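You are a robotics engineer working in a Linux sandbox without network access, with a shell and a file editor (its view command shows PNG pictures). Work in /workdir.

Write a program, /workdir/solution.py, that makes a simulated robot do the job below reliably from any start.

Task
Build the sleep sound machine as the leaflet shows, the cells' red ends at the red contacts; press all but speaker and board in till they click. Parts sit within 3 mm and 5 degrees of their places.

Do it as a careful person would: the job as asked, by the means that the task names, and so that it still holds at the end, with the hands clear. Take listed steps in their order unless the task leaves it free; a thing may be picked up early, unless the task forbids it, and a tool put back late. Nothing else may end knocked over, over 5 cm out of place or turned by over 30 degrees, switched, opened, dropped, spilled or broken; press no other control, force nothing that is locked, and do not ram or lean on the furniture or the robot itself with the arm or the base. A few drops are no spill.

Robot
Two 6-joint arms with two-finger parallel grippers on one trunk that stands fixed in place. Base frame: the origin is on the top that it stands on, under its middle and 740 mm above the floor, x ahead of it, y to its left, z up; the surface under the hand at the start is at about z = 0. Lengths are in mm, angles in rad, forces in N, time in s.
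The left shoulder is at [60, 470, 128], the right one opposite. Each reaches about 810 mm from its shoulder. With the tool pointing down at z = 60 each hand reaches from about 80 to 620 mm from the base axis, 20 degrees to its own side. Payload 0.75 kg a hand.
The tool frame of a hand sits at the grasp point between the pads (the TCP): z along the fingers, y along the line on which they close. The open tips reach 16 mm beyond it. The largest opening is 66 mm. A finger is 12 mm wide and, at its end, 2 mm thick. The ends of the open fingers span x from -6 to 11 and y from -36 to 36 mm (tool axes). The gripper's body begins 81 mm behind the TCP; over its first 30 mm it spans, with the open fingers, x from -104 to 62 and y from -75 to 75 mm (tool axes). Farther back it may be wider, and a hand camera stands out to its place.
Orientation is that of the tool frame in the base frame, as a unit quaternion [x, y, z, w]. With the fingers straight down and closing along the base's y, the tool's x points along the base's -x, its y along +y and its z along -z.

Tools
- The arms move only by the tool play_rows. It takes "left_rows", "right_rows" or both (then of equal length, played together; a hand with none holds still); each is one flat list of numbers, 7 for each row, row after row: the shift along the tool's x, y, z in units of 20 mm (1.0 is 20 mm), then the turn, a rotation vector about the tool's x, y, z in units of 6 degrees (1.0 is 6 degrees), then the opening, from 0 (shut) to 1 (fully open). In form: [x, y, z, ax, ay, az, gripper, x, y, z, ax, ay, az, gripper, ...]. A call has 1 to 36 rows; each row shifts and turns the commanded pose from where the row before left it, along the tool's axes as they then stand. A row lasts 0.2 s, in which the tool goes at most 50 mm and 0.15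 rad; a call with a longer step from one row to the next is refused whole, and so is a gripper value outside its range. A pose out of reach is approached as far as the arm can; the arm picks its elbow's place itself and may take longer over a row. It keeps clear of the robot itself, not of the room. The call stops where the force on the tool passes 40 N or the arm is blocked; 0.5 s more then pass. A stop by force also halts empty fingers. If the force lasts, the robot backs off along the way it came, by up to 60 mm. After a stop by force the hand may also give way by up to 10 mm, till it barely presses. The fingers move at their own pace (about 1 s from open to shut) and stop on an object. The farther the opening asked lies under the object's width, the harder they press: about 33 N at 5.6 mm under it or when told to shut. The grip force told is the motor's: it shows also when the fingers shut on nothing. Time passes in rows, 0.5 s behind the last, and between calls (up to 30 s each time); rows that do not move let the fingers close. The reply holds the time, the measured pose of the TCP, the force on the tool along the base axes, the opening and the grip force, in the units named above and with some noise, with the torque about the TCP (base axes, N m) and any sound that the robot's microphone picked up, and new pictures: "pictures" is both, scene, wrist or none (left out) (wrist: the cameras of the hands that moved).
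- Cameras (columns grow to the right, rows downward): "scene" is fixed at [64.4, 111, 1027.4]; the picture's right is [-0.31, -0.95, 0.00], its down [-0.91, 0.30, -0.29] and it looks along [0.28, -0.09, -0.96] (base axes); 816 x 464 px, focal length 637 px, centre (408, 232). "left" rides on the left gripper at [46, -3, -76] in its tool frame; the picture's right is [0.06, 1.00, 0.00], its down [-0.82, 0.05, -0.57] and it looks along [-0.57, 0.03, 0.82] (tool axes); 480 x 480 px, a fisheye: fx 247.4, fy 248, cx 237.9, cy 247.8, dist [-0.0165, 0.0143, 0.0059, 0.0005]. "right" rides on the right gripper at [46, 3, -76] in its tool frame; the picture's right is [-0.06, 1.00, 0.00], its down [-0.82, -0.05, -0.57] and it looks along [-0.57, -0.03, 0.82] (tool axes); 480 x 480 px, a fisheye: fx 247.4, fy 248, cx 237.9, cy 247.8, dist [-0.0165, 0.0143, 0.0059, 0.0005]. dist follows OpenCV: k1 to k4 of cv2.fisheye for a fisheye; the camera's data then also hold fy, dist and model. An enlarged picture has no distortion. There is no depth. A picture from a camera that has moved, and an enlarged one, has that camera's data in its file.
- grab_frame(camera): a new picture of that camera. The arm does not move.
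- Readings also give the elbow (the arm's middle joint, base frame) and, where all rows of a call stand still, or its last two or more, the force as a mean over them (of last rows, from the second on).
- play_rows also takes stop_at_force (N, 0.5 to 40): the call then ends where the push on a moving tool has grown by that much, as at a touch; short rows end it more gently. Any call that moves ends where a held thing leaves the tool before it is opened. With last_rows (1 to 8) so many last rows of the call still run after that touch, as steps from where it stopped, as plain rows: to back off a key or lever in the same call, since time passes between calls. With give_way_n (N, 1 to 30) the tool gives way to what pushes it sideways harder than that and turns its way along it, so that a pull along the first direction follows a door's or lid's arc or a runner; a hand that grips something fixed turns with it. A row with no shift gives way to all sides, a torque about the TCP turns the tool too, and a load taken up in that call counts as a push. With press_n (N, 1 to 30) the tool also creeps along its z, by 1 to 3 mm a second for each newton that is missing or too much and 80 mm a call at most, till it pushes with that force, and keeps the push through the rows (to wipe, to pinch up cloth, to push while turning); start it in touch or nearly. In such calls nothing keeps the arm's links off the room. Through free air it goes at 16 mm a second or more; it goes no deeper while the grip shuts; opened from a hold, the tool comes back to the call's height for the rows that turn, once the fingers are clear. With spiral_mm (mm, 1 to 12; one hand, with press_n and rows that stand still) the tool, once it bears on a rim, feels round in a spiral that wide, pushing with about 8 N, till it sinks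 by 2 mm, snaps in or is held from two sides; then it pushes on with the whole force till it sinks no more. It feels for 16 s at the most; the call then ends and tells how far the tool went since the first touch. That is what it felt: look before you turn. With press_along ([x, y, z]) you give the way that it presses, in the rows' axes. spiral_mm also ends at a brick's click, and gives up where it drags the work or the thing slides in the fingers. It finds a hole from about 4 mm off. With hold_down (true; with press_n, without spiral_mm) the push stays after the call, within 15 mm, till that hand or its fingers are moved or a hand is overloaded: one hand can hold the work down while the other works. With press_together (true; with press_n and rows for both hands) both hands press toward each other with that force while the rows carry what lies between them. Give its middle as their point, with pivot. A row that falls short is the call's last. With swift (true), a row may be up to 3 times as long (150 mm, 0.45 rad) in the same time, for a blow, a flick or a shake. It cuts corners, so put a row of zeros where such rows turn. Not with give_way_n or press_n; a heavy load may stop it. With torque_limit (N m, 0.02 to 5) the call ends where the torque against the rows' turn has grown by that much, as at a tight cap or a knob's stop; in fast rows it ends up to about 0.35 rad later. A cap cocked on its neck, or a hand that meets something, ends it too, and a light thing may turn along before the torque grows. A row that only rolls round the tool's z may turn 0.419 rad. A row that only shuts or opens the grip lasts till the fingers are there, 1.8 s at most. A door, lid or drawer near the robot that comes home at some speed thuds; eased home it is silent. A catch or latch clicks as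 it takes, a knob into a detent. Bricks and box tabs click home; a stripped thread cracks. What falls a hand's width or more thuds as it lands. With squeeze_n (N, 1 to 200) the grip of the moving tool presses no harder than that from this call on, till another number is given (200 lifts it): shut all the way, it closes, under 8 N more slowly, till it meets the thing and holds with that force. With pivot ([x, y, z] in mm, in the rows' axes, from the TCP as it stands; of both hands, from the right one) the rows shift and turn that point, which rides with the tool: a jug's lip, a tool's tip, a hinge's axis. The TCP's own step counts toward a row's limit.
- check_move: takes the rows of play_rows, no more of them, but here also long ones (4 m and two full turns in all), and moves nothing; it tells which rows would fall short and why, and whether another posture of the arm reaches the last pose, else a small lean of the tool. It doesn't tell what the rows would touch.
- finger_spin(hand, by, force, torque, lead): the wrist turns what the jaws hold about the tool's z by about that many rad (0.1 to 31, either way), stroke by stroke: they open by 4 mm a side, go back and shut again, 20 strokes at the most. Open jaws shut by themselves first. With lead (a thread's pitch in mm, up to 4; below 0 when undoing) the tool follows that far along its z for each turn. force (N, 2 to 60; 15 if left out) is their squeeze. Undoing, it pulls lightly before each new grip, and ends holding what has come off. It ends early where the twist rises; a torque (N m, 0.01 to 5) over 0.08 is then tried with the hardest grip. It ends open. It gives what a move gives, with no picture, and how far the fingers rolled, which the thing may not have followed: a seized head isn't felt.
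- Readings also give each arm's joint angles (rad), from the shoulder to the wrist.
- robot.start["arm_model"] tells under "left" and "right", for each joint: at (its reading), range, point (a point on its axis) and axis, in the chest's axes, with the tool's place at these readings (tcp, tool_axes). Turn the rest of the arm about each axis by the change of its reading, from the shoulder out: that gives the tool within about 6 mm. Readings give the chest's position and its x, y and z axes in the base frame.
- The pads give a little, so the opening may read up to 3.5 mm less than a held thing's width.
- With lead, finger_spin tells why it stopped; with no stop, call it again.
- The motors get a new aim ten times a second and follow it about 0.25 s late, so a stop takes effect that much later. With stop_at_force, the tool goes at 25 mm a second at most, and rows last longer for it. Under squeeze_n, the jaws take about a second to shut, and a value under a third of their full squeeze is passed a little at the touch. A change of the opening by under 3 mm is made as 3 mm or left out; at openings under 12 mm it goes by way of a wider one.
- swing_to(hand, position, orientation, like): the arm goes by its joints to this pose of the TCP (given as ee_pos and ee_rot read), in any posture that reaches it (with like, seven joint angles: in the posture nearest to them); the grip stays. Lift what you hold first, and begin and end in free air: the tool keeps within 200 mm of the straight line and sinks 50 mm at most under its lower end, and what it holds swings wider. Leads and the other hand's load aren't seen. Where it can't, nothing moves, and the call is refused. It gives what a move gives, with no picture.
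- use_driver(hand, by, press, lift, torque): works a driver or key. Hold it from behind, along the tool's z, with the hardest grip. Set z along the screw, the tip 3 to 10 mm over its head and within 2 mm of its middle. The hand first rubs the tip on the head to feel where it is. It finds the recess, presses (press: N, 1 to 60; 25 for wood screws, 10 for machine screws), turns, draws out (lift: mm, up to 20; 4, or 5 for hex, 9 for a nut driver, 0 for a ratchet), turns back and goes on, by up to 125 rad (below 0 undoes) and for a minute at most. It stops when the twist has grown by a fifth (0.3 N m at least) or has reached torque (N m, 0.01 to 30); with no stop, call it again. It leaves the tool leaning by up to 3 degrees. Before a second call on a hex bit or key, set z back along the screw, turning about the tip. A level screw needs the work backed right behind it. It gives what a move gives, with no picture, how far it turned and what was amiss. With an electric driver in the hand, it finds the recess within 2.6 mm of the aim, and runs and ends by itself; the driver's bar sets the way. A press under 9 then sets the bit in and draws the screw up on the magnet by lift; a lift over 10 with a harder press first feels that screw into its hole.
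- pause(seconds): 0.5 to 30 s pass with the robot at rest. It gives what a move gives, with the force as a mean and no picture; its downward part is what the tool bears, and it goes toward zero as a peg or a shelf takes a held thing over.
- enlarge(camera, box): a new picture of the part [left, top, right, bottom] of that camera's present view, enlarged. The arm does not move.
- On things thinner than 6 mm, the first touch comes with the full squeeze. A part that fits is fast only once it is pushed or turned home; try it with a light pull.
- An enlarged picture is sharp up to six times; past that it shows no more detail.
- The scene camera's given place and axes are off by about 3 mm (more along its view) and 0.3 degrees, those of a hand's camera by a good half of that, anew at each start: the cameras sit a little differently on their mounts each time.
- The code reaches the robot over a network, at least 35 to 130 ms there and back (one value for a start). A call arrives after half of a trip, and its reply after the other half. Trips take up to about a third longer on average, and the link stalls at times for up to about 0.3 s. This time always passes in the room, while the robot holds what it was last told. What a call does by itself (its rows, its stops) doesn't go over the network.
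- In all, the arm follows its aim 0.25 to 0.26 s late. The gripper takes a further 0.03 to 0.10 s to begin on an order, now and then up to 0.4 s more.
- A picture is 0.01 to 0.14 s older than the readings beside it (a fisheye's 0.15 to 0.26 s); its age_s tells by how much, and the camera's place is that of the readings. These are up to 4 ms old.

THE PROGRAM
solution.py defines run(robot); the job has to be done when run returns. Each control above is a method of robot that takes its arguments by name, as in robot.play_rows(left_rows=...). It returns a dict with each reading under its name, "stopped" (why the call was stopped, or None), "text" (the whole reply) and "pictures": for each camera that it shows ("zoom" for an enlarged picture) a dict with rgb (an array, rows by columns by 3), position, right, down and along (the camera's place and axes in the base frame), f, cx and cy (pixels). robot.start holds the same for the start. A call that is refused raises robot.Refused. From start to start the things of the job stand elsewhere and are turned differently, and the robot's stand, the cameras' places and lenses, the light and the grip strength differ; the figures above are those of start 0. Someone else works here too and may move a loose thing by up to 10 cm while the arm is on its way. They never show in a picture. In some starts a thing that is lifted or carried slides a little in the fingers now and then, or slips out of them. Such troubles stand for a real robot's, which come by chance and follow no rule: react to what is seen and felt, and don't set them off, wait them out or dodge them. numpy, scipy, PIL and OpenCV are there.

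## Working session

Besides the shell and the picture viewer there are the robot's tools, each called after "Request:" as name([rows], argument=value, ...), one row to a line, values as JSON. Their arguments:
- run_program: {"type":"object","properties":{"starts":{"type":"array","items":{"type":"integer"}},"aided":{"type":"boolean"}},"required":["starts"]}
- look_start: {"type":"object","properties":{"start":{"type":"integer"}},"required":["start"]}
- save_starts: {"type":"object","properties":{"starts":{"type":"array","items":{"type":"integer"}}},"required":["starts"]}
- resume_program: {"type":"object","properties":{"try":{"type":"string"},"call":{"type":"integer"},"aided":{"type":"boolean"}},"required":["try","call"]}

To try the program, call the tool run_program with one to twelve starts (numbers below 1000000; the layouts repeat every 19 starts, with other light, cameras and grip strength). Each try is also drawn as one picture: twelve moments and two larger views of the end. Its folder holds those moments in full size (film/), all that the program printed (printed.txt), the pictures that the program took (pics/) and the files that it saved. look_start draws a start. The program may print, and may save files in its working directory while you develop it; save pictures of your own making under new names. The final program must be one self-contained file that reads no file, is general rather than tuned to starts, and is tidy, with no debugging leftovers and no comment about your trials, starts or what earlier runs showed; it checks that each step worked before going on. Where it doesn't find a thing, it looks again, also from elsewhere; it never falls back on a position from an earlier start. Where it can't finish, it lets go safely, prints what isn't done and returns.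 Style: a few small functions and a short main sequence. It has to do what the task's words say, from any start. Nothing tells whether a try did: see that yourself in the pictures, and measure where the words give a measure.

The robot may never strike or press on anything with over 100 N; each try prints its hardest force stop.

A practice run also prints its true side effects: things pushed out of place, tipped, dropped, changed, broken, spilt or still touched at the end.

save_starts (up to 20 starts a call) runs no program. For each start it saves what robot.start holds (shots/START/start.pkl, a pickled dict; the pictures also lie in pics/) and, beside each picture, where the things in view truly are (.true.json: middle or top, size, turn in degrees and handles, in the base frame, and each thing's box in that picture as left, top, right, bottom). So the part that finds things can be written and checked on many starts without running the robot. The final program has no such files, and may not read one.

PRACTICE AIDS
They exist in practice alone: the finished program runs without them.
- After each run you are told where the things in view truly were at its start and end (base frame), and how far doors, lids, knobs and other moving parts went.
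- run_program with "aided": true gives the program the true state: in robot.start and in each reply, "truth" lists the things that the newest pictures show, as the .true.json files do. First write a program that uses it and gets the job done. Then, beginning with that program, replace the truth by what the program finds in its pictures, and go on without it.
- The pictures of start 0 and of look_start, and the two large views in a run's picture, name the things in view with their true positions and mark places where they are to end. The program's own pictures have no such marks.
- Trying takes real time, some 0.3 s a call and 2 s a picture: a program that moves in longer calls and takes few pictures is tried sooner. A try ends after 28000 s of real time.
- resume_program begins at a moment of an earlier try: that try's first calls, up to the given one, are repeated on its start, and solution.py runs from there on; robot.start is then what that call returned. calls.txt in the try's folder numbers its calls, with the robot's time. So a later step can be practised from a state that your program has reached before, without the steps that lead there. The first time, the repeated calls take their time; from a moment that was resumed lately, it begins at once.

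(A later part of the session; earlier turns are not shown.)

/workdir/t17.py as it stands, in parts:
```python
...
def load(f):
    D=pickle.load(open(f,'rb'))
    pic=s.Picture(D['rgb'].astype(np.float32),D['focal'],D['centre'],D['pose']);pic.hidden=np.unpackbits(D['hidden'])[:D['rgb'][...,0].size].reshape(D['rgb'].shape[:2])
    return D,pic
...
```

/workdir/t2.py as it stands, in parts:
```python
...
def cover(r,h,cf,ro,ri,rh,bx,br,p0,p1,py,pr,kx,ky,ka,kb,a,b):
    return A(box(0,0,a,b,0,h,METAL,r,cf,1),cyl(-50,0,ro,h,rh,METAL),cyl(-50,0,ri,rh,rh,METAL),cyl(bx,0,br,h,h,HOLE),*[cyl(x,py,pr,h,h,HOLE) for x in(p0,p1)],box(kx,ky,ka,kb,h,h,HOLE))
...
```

View /workdir/runs/066_start4003/film.png

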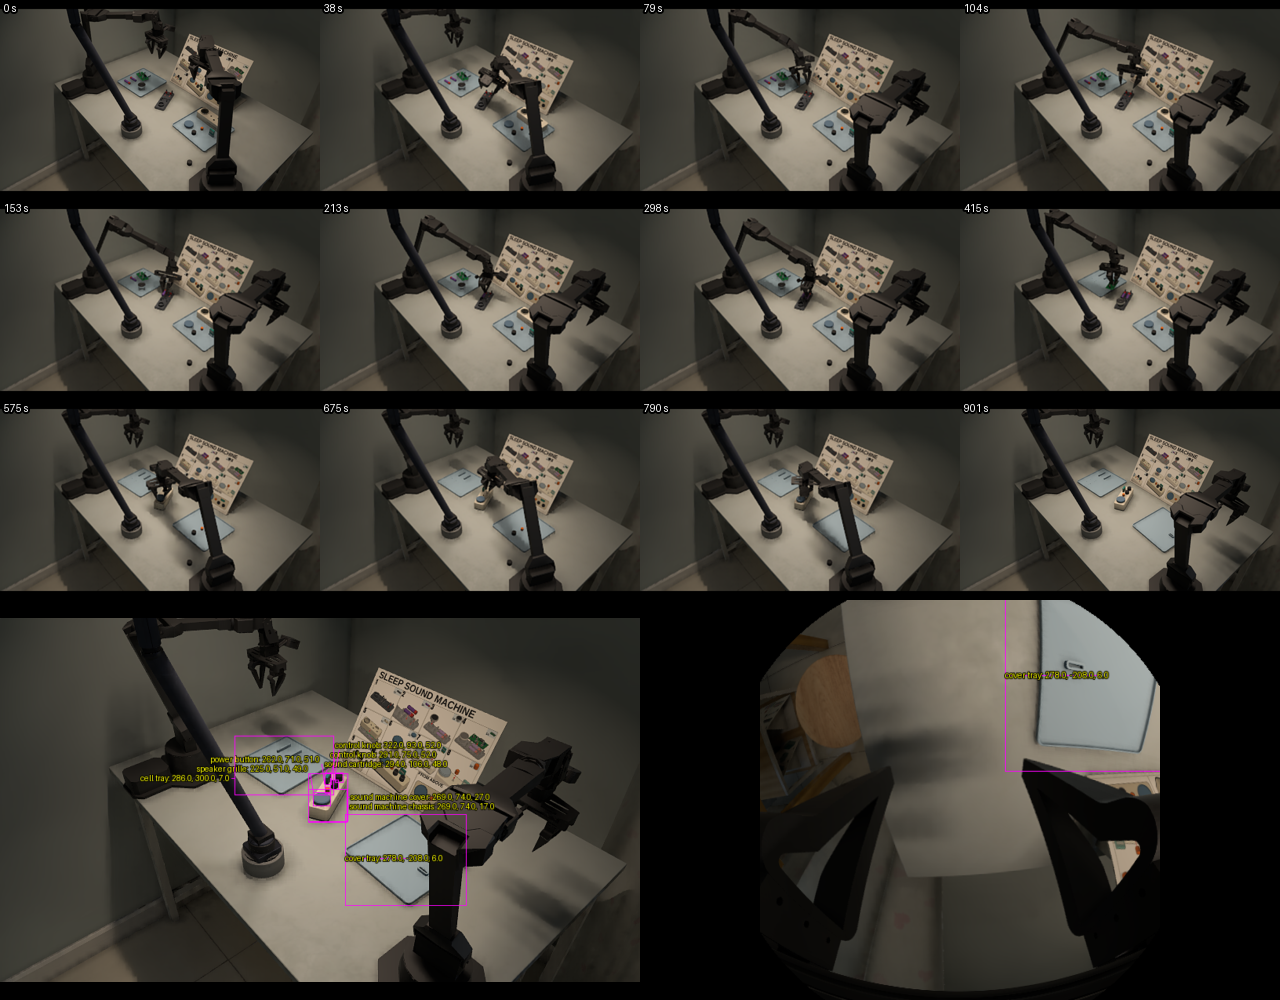

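Request:
run_program(starts=[4013,4014,4015,4016,4017,4018,4019,4020,4021,4022,4023,4024])

```text
start 4013: the program ran to its end; ended at 843 s after 391 calls; force stops 0; side effects: none; picture: runs/067_start4013/film.png
truly, at the start (base frame, mm): sound machine chassis middle [269.0, 23.0, 17.0], turned -57.0 degrees; small speaker middle [222.0, 233.0, 19.0], turned -90.0 degrees; circuit board middle [338.0, 180.0, 25.0], turned 76.0 degrees; lithium cell middle [200.0, 338.0, 11.0], turned -90.0 degrees; lithium cell middle [245.0, 338.0, 11.0], turned 90.0 degrees; sound machine cover middle [328.0, -215.0, 25.0], turned -90.0 degrees; speaker grille middle [225.0, -160.0, 12.0], turned -90.0 degrees; sound cartridge middle [262.0, -275.0, 23.0], turned -90.0 degrees; power button middle [255.0, -220.0, 11.0], turned -90.0 degrees; control knob middle [205.0, -215.0, 12.0], turned -90.0 degrees; control knob middle [74.0, -250.0, 8.0], turned -58.0 degrees; cover tray middle [270.0, -215.0, 6.0], turned -90.0 degrees; leaflet middle [549.0, 43.0, 133.0], turned -88.0 degrees; cell tray middle [270.0, 285.0, 7.0], turned -90.0 degrees
truly, at the end (base frame, mm): sound machine chassis middle [268.0, 23.0, 17.0], turned -57.0 degrees; small speaker middle [240.0, 65.0, 25.0], turned -87.0 degrees; circuit board middle [283.0, -1.0, 41.0], turned -57.0 degrees; lithium cell middle [294.0, 6.0, 17.0], turned -58.0 degrees; lithium cell middle [272.0, -8.0, 17.0], turned -57.0 degrees; sound machine cover middle [268.0, 23.0, 27.0], turned -57.0 degrees; speaker grille middle [240.0, 65.0, 49.0], turned 64.0 degrees; sound cartridge middle [301.0, -1.0, 48.0], turned 124.0 degrees; power button middle [263.0, 28.0, 51.0], turned 137.0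 degrees; control knob middle [270.0, 0.0, 52.0], turned -103.0 degrees; control knob middle [289.0, -30.0, 52.0], turned -70.0 degrees; cell tray middle [270.0, 285.0, 7.0], turned -90.0 degrees; cover tray middle [267.0, -218.0, 6.0], turned -91.0 degrees; leaflet middle [549.0, 43.0, 133.0], turned -88.0 degrees
The sleep sound machine is built.

start 4014: the program ran to its end; ended at 973 s after 436 calls; force stops 0; side effects: none; picture: runs/067_start4014/film.png
truly, at the start (base frame, mm): sound machine chassis middle [242.0, 107.0, 17.0], turned -15.0 degrees; small speaker middle [222.0, 237.0, 19.0], turned -93.0 degrees; circuit board middle [346.0, 226.0, 23.0], turned -36.0 degrees; lithium cell middle [204.0, 343.0, 11.0], turned -93.0 degrees; lithium cell middle [249.0, 341.0, 11.0], turned 87.0 degrees; sound machine cover middle [324.0, -195.0, 25.0], turned -95.0 degrees; speaker grille middle [226.0, -131.0, 12.0], turned -95.0 degrees; sound cartridge middle [254.0, -249.0, 23.0], turned -95.0 degrees; power button middle [251.0, -193.0, 11.0], turned -95.0 degrees; control knob middle [202.0, -184.0, 12.0], turned -95.0 degrees; control knob middle [76.0, -319.0, 8.0], turned 20.0 degrees; cover tray middle [267.0, -190.0, 6.0], turned -95.0 degrees; leaflet middle [527.0, -12.0, 133.0], turned -92.0 degrees; cell tray middle [272.0, 287.0, 7.0], turned -93.0 degrees
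truly, at the end (base frame, mm): sound machine chassis middle [230.0, 77.0, 17.0], turned -15.0 degrees; small speaker middle [182.0, 89.0, 25.0], turned -108.0 degrees; circuit board middle [257.0, 70.0, 41.0], turned -14.0 degrees; lithium cell middle [260.0, 83.0, 17.0], turned -15.0 degrees; lithium cell middle [254.0, 57.0, 17.0], turned -15.0 degrees; sound machine cover middle [230.0, 77.0, 27.0], turned -14.0 degrees; speaker grille middle [182.0, 90.0, 49.0], turned 136.0 degrees; sound cartridge middle [271.0, 82.0, 48.0], turned 165.0 degrees; power button middle [223.0, 79.0, 51.0], turned 75.0 degrees; control knob middle [247.0, 62.0, 52.0], turned -94.0 degrees; control knob middle [282.0, 53.0, 52.0], turned -99.0 degrees; cell tray middle [272.0, 287.0, 7.0], turned -93.0 degrees; cover tray middle [264.0, -192.0, 6.0], turned -95.0 degrees
knob: the knob is no longer under the hand
The sleep sound machine is built.

start 4015: the program ran to its end; ended at 849 s after 399 calls; force stops 0; side effects: none; picture: runs/067_start4015/film.png
truly, at the start (base frame, mm): sound machine chassis middle [244.0, 31.0, 17.0], turned 22.0 degrees; small speaker middle [227.0, 245.0, 19.0], turned -84.0 degrees; circuit board middle [322.0, 392.0, 27.0], turned 51.0 degrees; lithium cell middle [194.0, 347.0, 11.0], turned -84.0 degrees; lithium cell middle [239.0, 351.0, 11.0], turned 96.0 degrees; sound machine cover middle [328.0, -215.0, 25.0], turned -90.0 degrees; speaker grille middle [225.0, -160.0, 12.0], turned -90.0 degrees; sound cartridge middle [262.0, -275.0, 23.0], turned -90.0 degrees; power button middle [255.0, -220.0, 11.0], turned -90.0 degrees; control knob middle [205.0, -215.0, 12.0], turned -90.0 degrees; control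 knob middle [232.0, -350.0, 8.0], turned 22.0 degrees; leaflet middle [526.0, 12.0, 133.0], turned -94.0 degrees; cover tray middle [270.0, -215.0, 6.0], turned -90.0 degrees; cell tray middle [269.0, 301.0, 7.0], turned -84.0 degrees
truly, at the end (base frame, mm): sound machine chassis middle [243.0, 30.0, 17.0], turned 23.0 degrees; small speaker middle [197.0, 11.0, 25.0], turned -92.0 degrees; circuit board middle [269.0, 41.0, 41.0], turned 22.0 degrees; lithium cell middle [264.0, 53.0, 17.0], turned 24.0 degrees; lithium cell middle [274.0, 29.0, 17.0], turned 23.0 degrees; sound machine cover middle [243.0, 30.0, 27.0], turned 23.0 degrees; speaker grille middle [197.0, 11.0, 49.0], turned -129.0 degrees; sound cartridge middle [272.0, 58.0, 48.0], turned -158.0 degrees; power button middle [236.0, 28.0, 51.0], turned -130.0 degrees; control knob middle [265.0, 28.0, 52.0], turned 125.0 degrees; control knob middle [298.0, 42.0, 52.0], turned -77.0 degrees; cell tray middle [269.0, 301.0, 7.0], turned -84.0 degrees; cover tray middle [266.0, -217.0, 6.0], turned -91.0 degrees
The sleep sound machine is built.

start 4016: the program ran to its end; ended at 886 s after 410 calls; force stops 1, the hardest at 45 N; side effects: none; picture: runs/067_start4016/film.png
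truly, at the start (base frame, mm): sound machine chassis middle [280.0, 16.0, 17.0], turned -142.0 degrees; small speaker middle [238.0, 232.0, 19.0], turned -88.0 degrees; circuit board middle [348.0, 391.0, 25.0], turned -180.0 degrees; lithium cell middle [213.0, 336.0, 11.0], turned -88.0 degrees; lithium cell middle [258.0, 337.0, 11.0], turned 92.0 degrees; sound machine cover middle [335.0, -210.0, 25.0], turned -91.0 degrees; speaker grille middle [233.0, -153.0, 12.0], turned -91.0 degrees; sound cartridge middle [269.0, -269.0, 23.0], turned -91.0 degrees; power button middle [262.0, -214.0, 11.0], turned -91.0 degrees; control knob middle [212.0, -208.0, 12.0], turned -91.0 degrees; control knob middle [124.0, -276.0, 8.0], turned 79.0 degrees; cover tray middle [277.0, -209.0, 6.0], turned -91.0 degrees; cell tray middle [284.0, 285.0, 7.0], turned -88.0 degrees; leaflet middle [556.0, 78.0, 133.0], turned -90.0 degrees
truly, at the end (base frame, mm): sound machine chassis middle [277.0, 18.0, 17.0], turned -144.0 degrees; small speaker middle [317.0, 47.0, 25.0], turned -81.0 degrees; circuit board middle [254.0, 0.0, 41.0], turned -144.0 degrees; lithium cell middle [262.0, -9.0, 17.0], turned -144.0 degrees; lithium cell middle [247.0, 11.0, 17.0], turned -143.0 degrees; sound machine cover middle [277.0, 18.0, 27.0], turned -143.0 degrees; speaker grille middle [317.0, 47.0, 49.0], turned -99.0 degrees; sound cartridge middle [255.0, -18.0, 48.0], turned -143.0 degrees; power button middle [282.0, 21.0, 51.0], turned 66.0 degrees; control knob middle [255.0, 13.0, 52.0], turned -79.0 degrees; control knob middle [226.0, -8.0, 52.0], turned 131.0 degrees; cell tray middle [284.0, 285.0, 7.0], turned -88.0 degrees; cover tray middle [275.0, -213.0, 6.0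], turned -91.0 degrees; leaflet middle [556.0, 78.0, 133.0], turned -90.0 degrees
cover: the fingers are 0.0 mm apart on the cover
The sleep sound machine is built.

start 4017: the program ran to its end; ended at 879 s after 407 calls; force stops 0; side effects: none; picture: runs/067_start4017/film.png
truly, at the start (base frame, mm): sound machine chassis middle [281.0, -4.0, 17.0], turned 174.0 degrees; small speaker middle [287.0, 206.0, 19.0], turned -87.0 degrees; circuit board middle [439.0, 309.0, 25.0], turned 168.0 degrees; lithium cell middle [261.0, 310.0, 11.0], turned -87.0 degrees; lithium cell middle [306.0, 312.0, 11.0], turned 93.0 degrees; sound machine cover middle [378.0, -265.0, 25.0], turned -90.0 degrees; speaker grille middle [275.0, -210.0, 12.0], turned -90.0 degrees; sound cartridge middle [312.0, -325.0, 23.0], turned -90.0 degrees; power button middle [305.0, -270.0, 11.0], turned -90.0 degrees; control knob middle [255.0, -265.0, 12.0], turned -90.0 degrees; control knob middle [36.0, -286.0, 8.0], turned -25.0 degrees; cover tray middle [320.0, -265.0, 6.0], turned -90.0 degrees; cell tray middle [333.0, 260.0, 7.0], turned -87.0 degrees; leaflet middle [573.0, -14.0, 133.0], turned -89.0 degrees
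truly, at the end (base frame, mm): sound machine chassis middle [279.0, -3.0, 17.0], turned 173.0 degrees; small speaker middle [329.0, -9.0, 25.0], turned 38.0 degrees; circuit board middle [251.0, 0.0, 41.0], turned 173.0 degrees; lithium cell middle [249.0, -13.0, 17.0], turned 174.0 degrees; lithium cell middle [252.0, 13.0, 17.0], turned 174.0 degrees; sound machine cover middle [279.0, -3.0, 27.0], turned 173.0 degrees; speaker grille middle [328.0, -9.0, 49.0], turned 137.0 degrees; sound cartridge middle [239.0, -14.0, 48.0], turned -6.0 degrees; power button middle [286.0, -5.0, 51.0], turned -113.0 degrees; control knob middle [260.0, 9.0, 52.0], turned -68.0 degrees; control knob middle [224.0, 13.0, 52.0], turned -141.0 degrees; cover tray middle [316.0, -266.0, 6.0], turned -91.0 degrees; cell tray middle [333.0, 260.0, 7.0], turned -87.0 degrees
The sleep sound machine is built.

start 4018: the program ran to its end; ended at 848 s after 382 calls; force stops 0; side effects: none; picture: runs/067_start4018/film.png
truly, at the start (base frame, mm): sound machine chassis middle [302.0, -54.0, 17.0], turned -149.0 degrees; small speaker middle [244.0, 129.0, 19.0], turned -100.0 degrees; circuit board middle [403.0, 217.0, 27.0], turned 115.0 degrees; lithium cell middle [241.0, 236.0, 11.0], turned -100.0 degrees; lithium cell middle [285.0, 229.0, 11.0], turned 80.0 degrees; sound machine cover middle [380.0, -257.0, 25.0], turned -89.0 degrees; speaker grille middle [276.0, -204.0, 12.0], turned -89.0 degrees; sound cartridge middle [315.0, -318.0, 23.0], turned -89.0 degrees; power button middle [307.0, -263.0, 11.0], turned -89.0 degrees; control knob middle [257.0, -259.0, 12.0], turned -89.0 degrees; control knob middle [91.0, -284.0, 8.0],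 turned 151.0 degrees; cell tray middle [301.0, 172.0, 7.0], turned -100.0 degrees; leaflet middle [598.0, 22.0, 133.0], turned -90.0 degrees; cover tray middle [322.0, -258.0, 6.0], turned -89.0 degrees
truly, at the end (base frame, mm): sound machine chassis middle [300.0, -54.0, 17.0], turned -149.0 degrees; small speaker middle [342.0, -28.0, 25.0], turned 50.0 degrees; circuit board middle [276.0, -69.0, 41.0], turned -150.0 degrees; lithium cell middle [282.0, -79.0, 17.0], turned -149.0 degrees; lithium cell middle [269.0, -57.0, 17.0], turned -149.0 degrees; sound machine cover middle [300.0, -54.0, 27.0], turned -149.0 degrees; speaker grille middle [343.0, -28.0, 49.0], turned -58.0 degrees; sound cartridge middle [274.0, -87.0, 48.0], turned 30.0 degrees; power button middle [306.0, -51.0, 51.0], turned -74.0 degrees; control knob middle [278.0, -56.0, 52.0], turned -75.0 degrees; control knob middle [246.0, -74.0, 52.0], turned -178.0 degrees; cover tray middle [318.0, -259.0, 6.0], turned -90.0 degrees; cell tray middle [301.0, 172.0, 7.0], turned -100.0 degrees
The sleep sound machine is built.

start 4019: the program ran to its end; ended at 895 s after 387 calls; force stops 0; side effects: none; picture: runs/067_start4019/film.png
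truly, at the start (base frame, mm): sound machine chassis middle [351.0, 25.0, 17.0], turned 164.0 degrees; small speaker middle [282.0, 153.0, 19.0], turned -87.0 degrees; circuit board middle [389.0, 132.0, 22.0], turned 13.0 degrees; lithium cell middle [255.0, 256.0, 11.0], turned -87.0 degrees; lithium cell middle [300.0, 259.0, 11.0], turned 93.0 degrees; sound machine cover middle [378.0, -265.0, 25.0], turned -90.0 degrees; speaker grille middle [275.0, -210.0, 12.0], turned -90.0 degrees; sound cartridge middle [312.0, -325.0, 23.0], turned -90.0 degrees; power button middle [305.0, -270.0, 11.0], turned -90.0 degrees; control knob middle [255.0, -265.0, 12.0], turned -90.0 degrees; control knob middle [253.0, -344.0, 12.0], turned -66.0 degrees; cover tray middle [320.0, -265.0, 6.0], turned -90.0 degrees; cell tray middle [327.0, 207.0, 7.0], turned -87.0 degrees; leaflet middle [581.0, 81.0, 133.0], turned -92.0 degrees
truly, at the end (base frame, mm): sound machine chassis middle [350.0, 20.0, 17.0], turned 165.0 degrees; small speaker middle [399.0, 7.0, 25.0], turned 139.0 degrees; circuit board middle [323.0, 27.0, 41.0], turned 165.0 degrees; lithium cell middle [320.0, 15.0, 17.0], turned 165.0 degrees; lithium cell middle [327.0, 40.0, 17.0], turned 165.0 degrees; sound machine cover middle [350.0, 20.0, 27.0], turned 165.0 degrees; speaker grille middle [398.0, 8.0, 49.0], turned 71.0 degrees; sound cartridge middle [309.0, 16.0, 48.0], turned 165.0 degrees; power button middle [357.0, 18.0, 51.0], turned 72.0 degrees; control knob middle [299.0, 44.0, 52.0], turned 32.0 degrees; control knob middle [333.0, 35.0, 52.0], turned 97.0 degrees; cover tray middle [316.0, -266.0, 6.0], turned -91.0 degrees; cell tray middle [327.0, 207.0, 7.0], turned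 -87.0 degrees; leaflet middle [581.0, 81.0, 133.0], turned -92.0 degrees
The sleep sound machine is built.

start 4020: the program ran to its end; ended at 877 s after 399 calls; force stops 0; side effects: none; picture: runs/067_start4020/film.png
truly, at the start (base frame, mm): sound machine chassis middle [289.0, -12.0, 17.0], turned 22.0 degrees; small speaker middle [288.0, 216.0, 19.0], turned -88.0 degrees; circuit board middle [302.0, 393.0, 21.0], turned -178.0 degrees; lithium cell middle [261.0, 320.0, 11.0], turned -88.0 degrees; lithium cell middle [306.0, 322.0, 11.0], turned 92.0 degrees; sound machine cover middle [381.0, -235.0, 25.0], turned -100.0 degrees; speaker grille middle [290.0, -163.0, 12.0], turned -100.0 degrees; sound cartridge middle [306.0, -282.0, 23.0], turned -100.0 degrees; power button middle [309.0, -227.0, 11.0], turned -100.0 degrees; control knob middle [260.0, -213.0, 12.0], turned -100.0 degrees; control knob middle [214.0, -297.0, 12.0], turned 132.0 degrees; cover tray middle [324.0, -225.0, 6.0], turned -100.0 degrees; cell tray middle [334.0, 270.0, 7.0], turned -88.0 degrees; leaflet middle [576.0, -47.0, 133.0], turned -92.0 degrees
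truly, at the end (base frame, mm): sound machine chassis middle [289.0, -11.0, 17.0], turned 22.0 degrees; small speaker middle [243.0, -30.0, 25.0], turned -111.0 degrees; circuit board middle [315.0, -1.0, 41.0], turned 22.0 degrees; lithium cell middle [310.0, 11.0, 17.0], turned 22.0 degrees; lithium cell middle [320.0, -13.0, 17.0], turned 22.0 degrees; sound machine cover middle [289.0, -11.0, 27.0], turned 22.0 degrees; speaker grille middle [243.0, -30.0, 49.0], turned -123.0 degrees; sound cartridge middle [318.0, 16.0, 48.0], turned 22.0 degrees; power button middle [282.0, -14.0, 51.0], turned -91.0 degrees; control knob middle [344.0, 0.0, 52.0], turned 11.0 degrees; control knob middle [311.0, -14.0, 52.0], turned -25.0 degrees; cell tray middle [333.0, 270.0, 7.0], turned -88.0 degrees; cover tray middle [321.0, -228.0, 6.0], turned -101.0 degrees
cover: the right arm was stopped: stopped in row 5 (right hand): the held thing left the tool; the commanded pose is now the measured one
The sleep sound machine is built.

start 4021: the program ran to its end; ended at 938 s after 418 calls; force stops 0; side effects: none; picture: runs/067_start4021/film.png
truly, at the start (base frame, mm): sound machine chassis middle [359.0, -14.0, 17.0], turned -8.0 degrees; small speaker middle [284.0, 202.0, 19.0], turned -84.0 degrees; circuit board middle [382.0, 270.0, 28.0], turned -57.0 degrees; lithium cell middle [251.0, 304.0, 11.0], turned -84.0 degrees; lithium cell middle [296.0, 309.0, 11.0], turned 96.0 degrees; sound machine cover middle [378.0, -265.0, 25.0], turned -90.0 degrees; speaker grille middle [275.0, -210.0, 12.0], turned -90.0 degrees; sound cartridge middle [312.0, -325.0, 23.0], turned -90.0 degrees; power button middle [305.0, -270.0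, 11.0], turned -90.0 degrees; control knob middle [255.0, -265.0, 12.0], turned -90.0 degrees; control knob middle [180.0, -330.0, 8.0], turned -178.0 degrees; cover tray middle [320.0, -265.0, 6.0], turned -90.0 degrees; cell tray middle [327.0, 259.0, 7.0], turned -84.0 degrees; leaflet middle [577.0, -91.0, 133.0], turned -93.0 degrees
truly, at the end (base frame, mm): sound machine chassis middle [308.0, -75.0, 17.0], turned -8.0 degrees; small speaker middle [259.0, -67.0, 25.0], turned 40.0 degrees; circuit board middle [336.0, -79.0, 41.0], turned -8.0 degrees; lithium cell middle [337.0, -66.0, 17.0], turned -9.0 degrees; lithium cell middle [334.0, -92.0, 17.0], turned -8.0 degrees; sound machine cover middle [308.0, -75.0, 27.0], turned -8.0 degrees; speaker grille middle [258.0, -67.0, 49.0], turned -69.0 degrees; sound cartridge middle [348.0, -66.0, 48.0], turned -9.0 degrees; power button middle [301.0, -74.0, 51.0], turned -100.0 degrees; control knob middle [362.0, -93.0, 52.0], turned -11.0 degrees; control knob middle [326.0, -88.0, 52.0], turned 69.0 degrees; cover tray middle [316.0, -266.0, 6.0], turned -91.0 degrees; cell tray middle [327.0, 259.0, 7.0], turned -84.0 degrees; leaflet middle [577.0, -91.0, 133.0], turned -93.0 degrees
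The sleep sound machine is built.

start 4022: the program ran to its end; ended at 900 s after 399 calls; force stops 1, the hardest at 40 N; side effects: none; picture: runs/067_start4022/film.png
truly, at the start (base frame, mm): sound machine chassis middle [273.0, 74.0, 17.0], turned 26.0 degrees; small speaker middle [243.0, 244.0, 19.0], turned -85.0 degrees; circuit board middle [315.0, 335.0, 28.0], turned -100.0 degrees; lithium cell middle [212.0, 347.0, 11.0], turned -85.0 degrees; lithium cell middle [257.0, 350.0, 11.0], turned 95.0 degrees; sound machine cover middle [338.0, -207.0, 25.0], turned -91.0 degrees; speaker grille middle [236.0, -150.0, 12.0], turned -91.0 degrees; sound cartridge middle [270.0, -265.0, 23.0], turned -91.0 degrees; power button middle [265.0, -210.0, 11.0], turned -91.0 degrees; control knob middle [215.0, -204.0, 12.0], turned -91.0 degrees; control knob middle [77.0, -312.0, 8.0], turned -13.0 degrees; leaflet middle [525.0, -7.0, 133.0], turned -88.0 degrees; cover tray middle [280.0, -206.0, 6.0], turned -91.0 degrees; cell tray middle [286.0, 300.0, 7.0], turned -85.0 degrees
truly, at the end (base frame, mm): sound machine chassis middle [270.0, 75.0, 17.0], turned 29.0 degrees; small speaker middle [227.0, 51.0, 25.0], turned -101.0 degrees; circuit board middle [295.0, 90.0, 41.0], turned 29.0 degrees; lithium cell middle [288.0, 100.0, 17.0], turned 29.0 degrees; lithium cell middle [301.0, 78.0, 17.0], turned 29.0 degrees; sound machine cover middle [270.0, 75.0, 27.0], turned 29.0 degrees; speaker grille middle [226.0, 51.0, 49.0], turned -77.0 degrees; sound cartridge middle [296.0, 108.0, 48.0], turned 29.0 degrees; power button middle [264.0, 73.0, 51.0], turned -94.0 degrees; control knob middle [292.0, 77.0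, 52.0], turned 73.0 degrees; control knob middle [324.0, 95.0, 52.0], turned 119.0 degrees; cell tray middle [286.0, 300.0, 7.0], turned -85.0 degrees; cover tray middle [278.0, -208.0, 6.0], turned -92.0 degrees
The sleep sound machine is built.

start 4023: the program ran to its end; ended at 854 s after 391 calls; force stops 0; side effects: none; picture: runs/067_start4023/film.png
truly, at the start (base frame, mm): sound machine chassis middle [333.0, 17.0, 17.0], turned -91.0 degrees; small speaker middle [290.0, 240.0, 19.0], turned -83.0 degrees; circuit board middle [396.0, 290.0, 26.0], turned -168.0 degrees; lithium cell middle [255.0, 341.0, 11.0], turned -83.0 degrees; lithium cell middle [299.0, 347.0, 11.0], turned 97.0 degrees; sound machine cover middle [380.0, -233.0, 25.0], turned -97.0 degrees; speaker grille middle [284.0, -166.0, 12.0], turned -97.0 degrees; sound cartridge middle [307.0, -285.0, 23.0], turned -97.0 degrees; power button middle [307.0, -229.0, 11.0], turned -97.0 degrees; control knob middle [258.0, -219.0, 12.0], turned -97.0 degrees; control knob middle [222.0, -300.0, 12.0], turned 64.0 degrees; cover tray middle [322.0, -226.0, 6.0], turned -97.0 degrees; cell tray middle [331.0, 297.0, 7.0], turned -83.0 degrees; leaflet middle [585.0, 24.0, 133.0], turned -87.0 degrees
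truly, at the end (base frame, mm): sound machine chassis middle [332.0, 15.0, 17.0], turned -90.0 degrees; small speaker middle [333.0, 65.0, 25.0], turned -98.0 degrees; circuit board middle [332.0, -13.0, 41.0], turned -90.0 degrees; lithium cell middle [345.0, -13.0, 17.0], turned -91.0 degrees; lithium cell middle [319.0, -13.0, 17.0], turned -90.0 degrees; sound machine cover middle [332.0, 15.0, 27.0], turned -90.0 degrees; speaker grille middle [332.0, 65.0, 49.0], turned -96.0 degrees; sound cartridge middle [347.0, -24.0, 48.0], turned 90.0 degrees; power button middle [332.0, 22.0, 51.0], turned 69.0 degrees; control knob middle [322.0, -41.0, 52.0], turned -97.0 degrees; control knob middle [322.0, -5.0, 52.0], turned -176.0 degrees; cell tray middle [331.0, 297.0, 7.0], turned -83.0 degrees; cover tray middle [318.0, -230.0, 6.0], turned -97.0 degrees
The sleep sound machine is built.

start 4024: the program ran to its end; ended at 912 s after 426 calls; force stops 1, the hardest at 40 N; side effects: none; picture: runs/067_start4024/film.png
truly, at the start (base frame, mm): sound machine chassis middle [245.0, 51.0, 17.0], turned 3.0 degrees; small speaker middle [222.0, 249.0, 19.0], turned -84.0 degrees; circuit board middle [344.0, 248.0, 22.0], turned -70.0 degrees; lithium cell middle [189.0, 352.0, 11.0], turned -84.0 degrees; lithium cell middle [234.0, 356.0, 11.0], turned 96.0 degrees; sound machine cover middle [337.0, -196.0, 25.0], turned -90.0 degrees; speaker grille middle [233.0, -142.0, 12.0], turned -90.0 degrees; sound cartridge middle [271.0, -256.0, 23.0], turned -90.0 degrees; power button middle [264.0, -202.0, 11.0], turned -90.0 degrees; control knob middle [214.0, -197.0, 12.0], turned -90.0 degrees; control knob middle [84.0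, -256.0, 8.0], turned -31.0 degrees; cover tray middle [279.0, -196.0, 6.0], turned -90.0 degrees; leaflet middle [547.0, 94.0, 133.0], turned -88.0 degrees; cell tray middle [264.0, 306.0, 7.0], turned -84.0 degrees
truly, at the end (base frame, mm): sound machine chassis middle [244.0, 52.0, 17.0], turned 4.0 degrees; small speaker middle [193.0, 49.0, 25.0], turned -97.0 degrees; circuit board middle [271.0, 54.0, 41.0], turned 3.0 degrees; lithium cell middle [271.0, 67.0, 17.0], turned 4.0 degrees; lithium cell middle [272.0, 41.0, 17.0], turned 3.0 degrees; sound machine cover middle [244.0, 52.0, 27.0], turned 4.0 degrees; speaker grille middle [194.0, 49.0, 49.0], turned 34.0 degrees; sound cartridge middle [280.0, 69.0, 48.0], turned -176.0 degrees; power button middle [236.0, 52.0, 51.0], turned 63.0 degrees; control knob middle [264.0, 43.0, 52.0], turned -117.0 degrees; control knob middle [300.0, 46.0, 52.0], turned 175.0 degrees; cell tray middle [264.0, 306.0, 7.0], turned -84.0 degrees; cover tray middle [276.0, -198.0, 6.0], turned -90.0 degrees; leaflet middle [547.0, 94.0, 133.0], turned -88.0 degrees
board: the left arm was stopped: stopped in row 7 (left hand): the held thing left the tool; the commanded pose is now the measured one
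The sleep sound machine is built.
```

```bash
cd /workdir && cmp solution.py cand_v6.py && echo same && ls runs/067_start4021 && cat runs/067_start4021/printed.txt && cat cl.py && cat src/b_parts.py
```

```text
same
calls.txt
film
film.png
pics
printed.txt
solution.py
The sleep sound machine is built.
"""cl.py run [from to]: compact call list with picture numbers"""
import sys,glob,os
d=glob.glob('/workdir/runs/%s*'%sys.argv[1])[0]
pics=sorted(int(os.path.basename(f)[:3]) for f in glob.glob(d+'/pics/*_zoom.png'));k=0;t0=0;out=[]
a,b=map(int,sys.argv[2:4]) if len(sys.argv)>2 else (0,9999)
for l in open(d+'/calls.txt'):
    w=l.split()
    if not w[0].isdigit(): continue
    n,t=int(w[0]),float(w[1])
    s='[%d:p%d]'%(n,pics[k]) if w[3]=='enlarge' else '%.1f'%(t-t0)
    k+=w[3]=='enlarge';t0=t
    if a<=n<=b: out.append(s)
print(' '.join(out))
# ---------------------------------------------------------------- the parts

PLAIN, DARK, RED, GREEN, PURPLE, CREAM, BLUE, TEAL, ORANGE = range(9)
# How a surface of each colour differs from a plain one in log red, green and blue, where that is sure.
CONTRAST = np.array([[0, 0, 0], [-1, -1, -1], [1.2, -.6, -.6], [-.9, .9, 0], [.2, -.9, .7],
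                     [0, 0, 0], [0, 0, 0], [-.9, .45, .45], [1.1, 0, -1.1]])
# Each colour's direction in (log red / green, log blue / green) from the table's grey, and its least strength.
HUES = {RED: (1, 0, .3), GREEN: (-.87, -.5, .07), PURPLE: (.5, .87, .25), CREAM: (.65, -.76, .035),
        BLUE: (-.74, .67, .24), TEAL: (-1, -.06, .2), ORANGE: (.73, -.68, .25)}
AROUND = np.array([[np.cos(a), np.sin(a)] for a in (np.arange(180) + .5) * 2 * DEG])


def block(x, y, half_x, half_y, bottom, top, colour, corner=0, bevel=0, rounded=False):
    """An upright solid. A shape is an array of these; one without height is a mark or a hole."""
    return [x, y, half_x, half_y, corner, bottom, top, colour, bevel, rounded]


def disc(x, y, radius, bottom, top, colour, bevel=0):
    return block(x, y, radius, radius, bottom, top, colour, radius, bevel)


def outline(solid):
    return solid[:2] + np.sign(AROUND) * (solid[2:4] - solid[4]) + solid[4] * AROUND


def corners(shape, margin=0):
    return np.array([[*p, z] for s in shape for p in (outline(s) + margin * AROUND)[7::15] for z in s[5:7]])


def clearance(shape, points):
    middle = np.c_[shape[:, :2], shape[:, 5:7].mean(1)]
    d = np.abs(points[:, None] - middle) - np.c_[shape[:, 2:4] - shape[:, 4:5], shape[:, 6] - middle[:, 2]]
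    return np.maximum(np.linalg.norm(over(d[..., :2]), axis=2) - shape[:, 4], d[..., 2])


def moved(shape, T):
    return shape + np.r_[T[:2, 3], 0, 0, 0, T[2, 3], T[2, 3], 0, 0, 0]


CHASSIS = np.array([
    block(0, 0, 80, 29, 0, 5.56, DARK, 9), block(0, 0, 76.6, 25.6, 5.56, 9.65, DARK, 5.8, 1.2, True),
    disc(-50, 0, 16, 9.65, 21, DARK), disc(-50, 0, 13.9, 21, 21, DARK),
    *[disc(x, 17 * s, 4, 9.65, 26, DARK) for x in (-12, 68) for s in BOTH],
    *[disc(x, -17, 2, 26, 31.5, DARK) for x in (-12, 68)],
    *[block(x, y * s, 2.8, 1.34, 9.65, 16.7, DARK) for x in (9, 47) for y in (4, 22) for s in BOTH],
    *[block(x, 13 * s, 1.5, 5, 9.65, 22.3, colour) for x, colour in ((.55, DARK), (55.9, RED)) for s in BOTH],
    *[block(38.9, 13 * s, *half, 9.65, 9.65, RED) for half in ((3.95, .96), (.96, 3.95)) for s in BOTH]])
CELL = np.array([disc(0, 0, 6.9, -25, 12.15, PURPLE), disc(0, 0, 6.9, 12.15, 23.95, RED)])
SPEAKER = np.array([disc(0, 0, 22.5, 20.7, 29.7, PLAIN), disc(0, 0, 20.35, 29.7, 29.7, DARK)])
SHAFTS = np.array([disc(-35, 0, 2, 7, 22.6, PLAIN), *[disc(x, -10, 3, 7, 26.4, PLAIN) for x in (-8, 28)]])
BOARD = np.array([
    block(0, 0, 46, 23, 0, 0, GREEN), *[disc(40 * s, -17, 2.4, 0, 0, PLAIN) for s in BOTH], *SHAFTS,
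    block(-35, 0, 3.9, 3.9, 0, 7, DARK), *[block(x, -10, 5.9, 5.9, 0, 7, PLAIN) for x in (-8, 28)],
    block(10, 15, 13.4, 4.95, 0, 8, DARK, 3.7), block(-20, 12, 6, 4, 0, 1.5, DARK), disc(32, 8, 3, 0, 8.3, DARK)])
COVER = np.array([
    block(0, 0, 79.9, 28.9, 0, 37.4, CREAM, 9, 1.84, True), block(38, 15, 14, 5.5, 37.4, 37.4, DARK),
    disc(-50, 0, 22.55, 37.4, 40.8, CREAM), disc(-50, 0, 19.15, 40.8, 40.8, PLAIN),
    disc(-7, 0, 3.5, 37.4, 37.4, DARK), *[disc(x, -10, 4.6, 37.4, 37.4, DARK) for x in (20, 56)]])
GRILLE = np.array([disc(0, 0, 23.5, 5.7, 15, BLUE, 2.3)])
CARTRIDGE = np.array([block(0, 0, 13, 4.5, 8.4, 37, TEAL, 1.8, 1)])
BUTTON = np.array([disc(0, 0, 7, 0, 13, ORANGE, 1)])
KNOB = np.array([disc(0, 0, 10.87, 0, 15.85, DARK, .92)])
SNAG = np.array([disc(0, 0, 9, 0, 12, PLAIN)])  # what a finger may have caught on: a piece of a tray's rim


@dataclass(eq=False)
class Part:
    name: str
    shape: np.ndarray
    colours: list            # what it is found by
    least_match: float       # below this a sighting is not trusted
    grips: list              # each: point, how far the tips pass it, direction of closing, width
    side: str = None         # the hand that fits it
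    seat: np.ndarray = field(default_factory=frame)  # its place on the chassis
    hover: float = 0         # the height over the seat at which it is lined up,
    proud: float = 0         # above which it stands on a rim,
    catch: float = 0         # and at which its catch holds it up till it is pressed; 0 if it has none
    presses: list = ()       # where fingertips can press it home
    period: int = 360        # degrees after which it looks the same; 0 if it is round
    rests_at: float = 0      # its origin over the surface that it lies on
    tilt: float = .004       # how far from level it may lie
    axes: np.ndarray = field(default_factory=frame)  # of its shape
    leans: tuple = (0, -8, 8, -16, 16, -24, 24, -32, 32)  # degrees by which the hand may lean to take it
    fallen: 'Part' = None       # what it is like when it has fallen over;
    upright: np.ndarray = None  # that has the pose, from where it lies, in which it stands again
    placed: bool = False     # it has been let go in its seat,
    home: bool = False       # and checked there


def on_its_side(speaker):
    """The speaker as it lies when it has fallen over."""
    tipped = frame(about(1, 61 * DEG)) @ at(z=-29.7)
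    return replace(speaker, shape=np.vstack([SPEAKER, disc(0, 0, 13, 1.5, 12, PLAIN)]), least_match=1.83,
                   grips=[((-4, 0, -2), 10, 0, 45)], period=360, rests_at=24, tilt=.12, axes=tipped,
                   leans=speaker.leans[3:], upright=at(z=-24) @ inv(tipped))


def parts_in_order():
    """The leaflet's steps."""
    cells = [Part('cell', CELL, [PURPLE, RED], 1.1, [((0, 0, 0), 3.5, 0, 14)], 'left', at(28, y, 16.7), 17, 8, 3,
                  [(-14, 0, 7), (14, 0, 7)], rests_at=7, axes=frame(about(1, np.pi / 2))) for y in (13, -13)]
    speaker = Part('speaker', SPEAKER, [DARK], 1.6, [((0, 0, 26), 15, 0, 45)], 'left', at(-50, 0, 9.65), 16, 4,
                   period=0)
    speaker.fallen = on_its_side(speaker)
    board = Part('board', BOARD, [GREEN], 1, [((-8, -10, 4.5), 2.5, closing, 11.8) for closing in (0, 90)],
                 'left', at(28, 0, 27.6), 12, 3, rests_at=10, tilt=.13)
    cover = Part('cover', COVER, [CREAM], 1.35, [((0, 0, 26), 10, 0, 58)], 'right', at(0, 0, 5.56), 36, 8, 2.5,
                 [(6, 12, 37.4), (-18, -16, 37.4)])
    grille = Part('grille', GRILLE, [BLUE], .95, [((0, 0, 10), 4.5, 0, 47)], 'right', at(-50, 0, 40.7), 11, 4.5, 2,
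                  [(0, 0, 15)], period=0)
    cartridge = Part('cartridge', CARTRIDGE, [TEAL], 1, [((0, 0, 27), 8, 0, 9), ((0, 0, 27), 8, 90, 26)],
                     'right', at(38, 15, 28.8), 19, 10, 5, [(0, 0, 37)], period=180, rests_at=.5)
    button = Part('button', BUTTON, [ORANGE], 1.1, [((0, 0, 9), 4.5, 0, 14)], 'right', at(-7, 0, 43.2), 12, 5, 2,
                  [(0, 0, 13)], period=0)
    knobs = [Part('knob', KNOB, [DARK], 1.35, [((0, 0, z), 4, 0, 21.7) for z in (10, 13)], 'right', at(x, -10, 44),
                  15, 7, 1.5, [(0, 0, 16)], period=0) for x in (20, 56)]
    return [*cells, speaker, board, cover, grille, cartridge, button, *knobs]


def machine(parts):
    """The chassis with what has been placed on it so far, as one part."""
    placed = [p for p in parts if p.placed and p.shape is not CELL]
    shape, colours = CHASSIS, [DARK] + [GREEN for p in placed if p.shape is BOARD]
    if any(p.shape is COVER for p in placed):
        _, board, *placed = placed
        shafts = moved(SHAFTS, board.seat)
        shafts[:, 5] = placed[0].seat[2, 3] + COVER[0, 6]
        shape, colours = np.vstack([CHASSIS[:1], shafts]), [CREAM] + [BLUE for p in placed if p.shape is GRILLE]
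    shape = np.vstack([shape] + [moved(p.shape, p.seat) for p in placed])
    return Part('chassis', shape, colours, .9 if placed else 1.2, [((0, 0, 6), 3.5, 0, 58)])
```

View /workdir/runs/067_start4021/film.png

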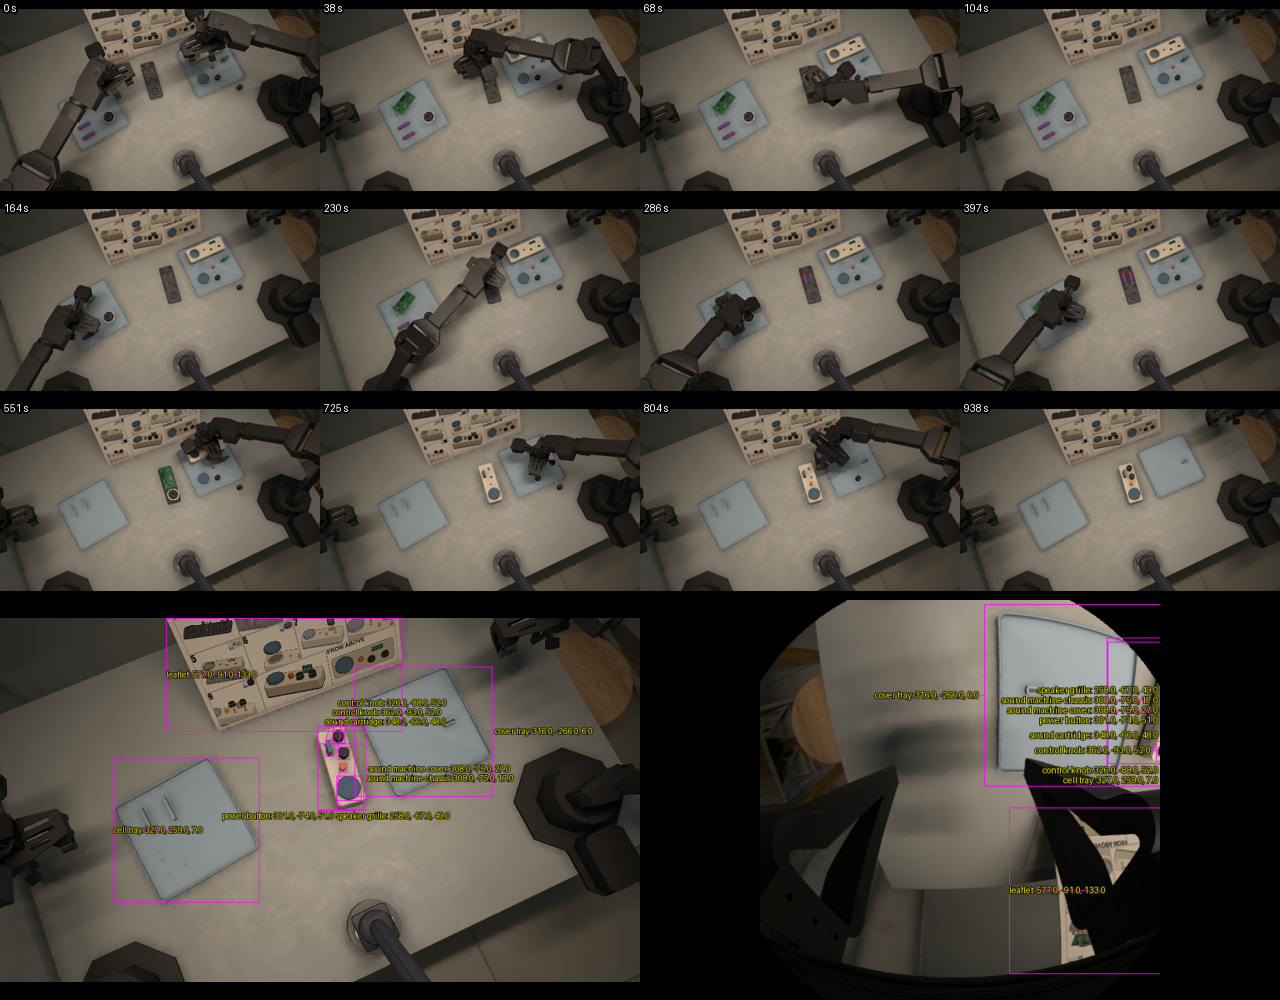

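```bash
cd /workdir && head -16 runs/067_start4021/calls.txt | cut -c1-160; ls runs/067_start4021/pics | head -24; python3 - <<'E'
import json,glob
for f in sorted(glob.glob('/workdir/runs/067_start4021/pics/*_zoom.json'))[:10]:
    d=json.load(open(f)); print(f[-14:], {k:(d[k] if not isinstance(d[k],list) else [round(x,2) for x in d[k]]) for k in d if k in('position','along')})
E
cat pp.py
```

```text
1 3.5 s play_rows
2 6.7 s play_rows
3 6.8 s enlarge
4 12.9 s play_rows
5 13.0 s enlarge
6 18.0 s play_rows
7 18.1 s enlarge
8 23.4 s play_rows
9 23.4 s enlarge
10 27.8 s play_rows
11 27.9 s enlarge
12 32.6 s play_rows
13 32.6 s enlarge
14 37.9 s play_rows
15 38.0 s enlarge
16 43.9 s play_rows
000_left.json
000_left.png
000_right.json
000_right.png
000_scene.json
000_scene.png
004_zoom.json
004_zoom.png
007_zoom.json
007_zoom.png
010_zoom.json
010_zoom.png
013_zoom.json
013_zoom.png
015_zoom.json
015_zoom.png
018_zoom.json
018_zoom.png
021_zoom.json
021_zoom.png
024_zoom.json
024_zoom.png
027_zoom.json
027_zoom.png
/004_zoom.json {'position': [251.6, -69.1, 299.3], 'along': [0.34, 0.62, -0.71]}
/007_zoom.json {'position': [296.0, -46.8, 209.4], 'along': [0.68, 0.12, -0.72]}
/010_zoom.json {'position': [283.1, 26.1, 176.5], 'along': [0.43, -0.59, -0.69]}
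/013_zoom.json {'position': [337.1, -108.2, 146.1], 'along': [0.54, 0.4, -0.74]}
/015_zoom.json {'position': [274.2, -18.4, 150.1], 'along': [0.68, 0.4, -0.62]}
/018_zoom.json {'position': [288.5, -105.0, 133.0], 'along': [0.08, 0.83, -0.55]}
/021_zoom.json {'position': [413.3, -30.0, 162.1], 'along': [-0.73, 0.07, -0.68]}
/024_zoom.json {'position': [360.8, -117.2, 113.4], 'along': [0.08, 0.94, -0.34]}
/027_zoom.json {'position': [342.2, -46.4, 169.3], 'along': [0.34, -0.17, -0.92]}
/030_zoom.json {'position': [303.7, -99.2, 294.7], 'along': [0.41, 0.57, -0.71]}
"""pp.py run ids… : the program's pictures side by side"""
import sys,glob,cv2,numpy as np
d=glob.glob('/workdir/runs/%s*'%sys.argv[1])[0];ims=[]
for i in sys.argv[2:]:
    im=cv2.resize(cv2.imread(glob.glob(d+'/pics/%03d_*.png'%int(i))[0]),(380,380));cv2.putText(im,i,(5,20),0,.7,(0,255,255),2);ims.append(im)
while len(ims)%4 and len(ims)>4: ims.append(0*ims[0])
cv2.imwrite('/workdir/pics/v.png',np.vstack([np.hstack(ims[k:k+4]) for k in range(0,len(ims),4)]))
```

```bash
cd /workdir && cat > ends.py <<'E'
"""End poses of the parts relative to the chassis (truth, rounded to 1 mm / 1 degree), against their seats."""
import numpy as np, sys
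# chassis(x,y,yaw); speaker; board(x,y,yaw); cell,cell(x,y,yaw); cover(x,y,yaw); grille; cartridge(x,y,yaw); button; knob; knob
R={
4013:[(268,23,-57),(240,65),(283,-1,-57),(294,6,-58),(272,-8,-57),(268,23,-57),(240,65),(301,-1,124),(263,28),(270,0),(289,-30)],
4014:[(230,77,-15),(182,89),(257,70,-14),(260,83,-15),(254,57,-15),(230,77,-14),(182,90),(271,82,165),(223,79),(247,62),(282,53)],
4015:[(243,30,23),(197,11),(269,41,22),(264,53,24),(274,29,23),(243,30,23),(197,11),(272,58,-158),(236,28),(265,28),(298,42)],
4016:[(277,18,-144),(317,47),(254,0,-144),(262,-9,-144),(247,11,-143),(277,18,-143),(317,47),(255,-18,-143),(282,21),(255,13),(226,-8)],
4017:[(279,-3,173),(329,-9),(251,0,173),(249,-13,174),(252,13,174),(279,-3,173),(328,-9),(239,-14,-6),(286,-5),(260,9),(224,13)],
4018:[(300,-54,-149),(342,-28),(276,-69,-150),(282,-79,-149),(269,-57,-149),(300,-54,-149),(343,-28),(274,-87,30),(306,-51),(278,-56),(246,-74)],
4019:[(350,20,165),(399,7),(323,27,165),(320,15,165),(327,40,165),(350,20,165),(398,8),(309,16,165),(357,18),(333,35),(299,44)],
4020:[(289,-11,22),(243,-30),(315,-1,22),(310,11,22),(320,-13,22),(289,-11,22),(243,-30),(318,16,22),(282,-14),(311,-14),(344,0)],
4021:[(308,-75,-8),(259,-67),(336,-79,-8),(337,-66,-9),(334,-92,-8),(308,-75,-8),(258,-67),(348,-66,-9),(301,-74),(326,-88),(362,-93)],
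4022:[(270,75,29),(227,51),(295,90,29),(288,100,29),(301,78,29),(270,75,29),(226,51),(296,108,29),(264,73),(292,77),(324,95)],
4023:[(332,15,-90),(333,65),(332,-13,-90),(345,-13,-91),(319,-13,-90),(332,15,-90),(332,65),(347,-24,90),(332,22),(322,-5),(322,-41)],
4024:[(244,52,4),(193,49),(271,54,3),(271,67,4),(272,41,3),(244,52,4),(194,49),(280,69,-176),(236,52),(264,43),(300,46)],
}
S=[('speaker',-50,0),('board',28,0),('cell',28,13),('cell',28,-13),('cover',0,0),('grille',-50,0),('cartridge',38,15),('button',-7,0),('knob',20,-10),('knob',56,-10)]
def check(R):
    for n,r in R.items():
        x,y,a=r[0];c,s=np.cos(np.radians(a)),np.sin(np.radians(a));d=[];t=[]
        for (name,u,v),p in zip(S,r[1:]):
            d.append(np.hypot(x+c*u-s*v-p[0],y+s*u+c*v-p[1]))
            per=180 if name=='cartridge' else 360
            if len(p)>2:t.append(abs((p[2]-a+per/2)%per-per/2))
        print(n,'worst offset %.1f mm (%s), worst turn %d deg'%(max(d),S[int(np.argmax(d))][0],max(t)))
if __name__=='__main__':check(R)
E
python3 ends.py
```

```text
4013 worst offset 1.5 mm (button), worst turn 1 deg
4014 worst offset 1.0 mm (speaker), worst turn 1 deg
4015 worst offset 0.9 mm (button), worst turn 1 deg
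4016 worst offset 1.6 mm (board), worst turn 1 deg
4017 worst offset 1.1 mm (button), worst turn 1 deg
4018 worst offset 1.3 mm (cartridge), worst turn 1 deg
4019 worst offset 1.0 mm (grille), worst turn 0 deg
4020 worst offset 1.3 mm (cartridge), worst turn 0 deg
4021 worst offset 1.2 mm (speaker), worst turn 1 deg
4022 worst offset 1.6 mm (knob), worst turn 0 deg
4023 worst offset 1.0 mm (speaker), worst turn 1 deg
4024 worst offset 1.2 mm (speaker), worst turn 1 deg
```

```bash
cd /workdir && python3 pp.py 067_start4021 4 7 10 13 15 18 21 24 27 30 && ls runs/067_start4021/film
```

```text
00_0s.png
01_38s.png
02_68s.png
03_104s.png
04_164s.png
05_230s.png
06_286s.png
07_397s.png
08_551s.png
09_725s.png
10_804s.png
11_938s.png
```

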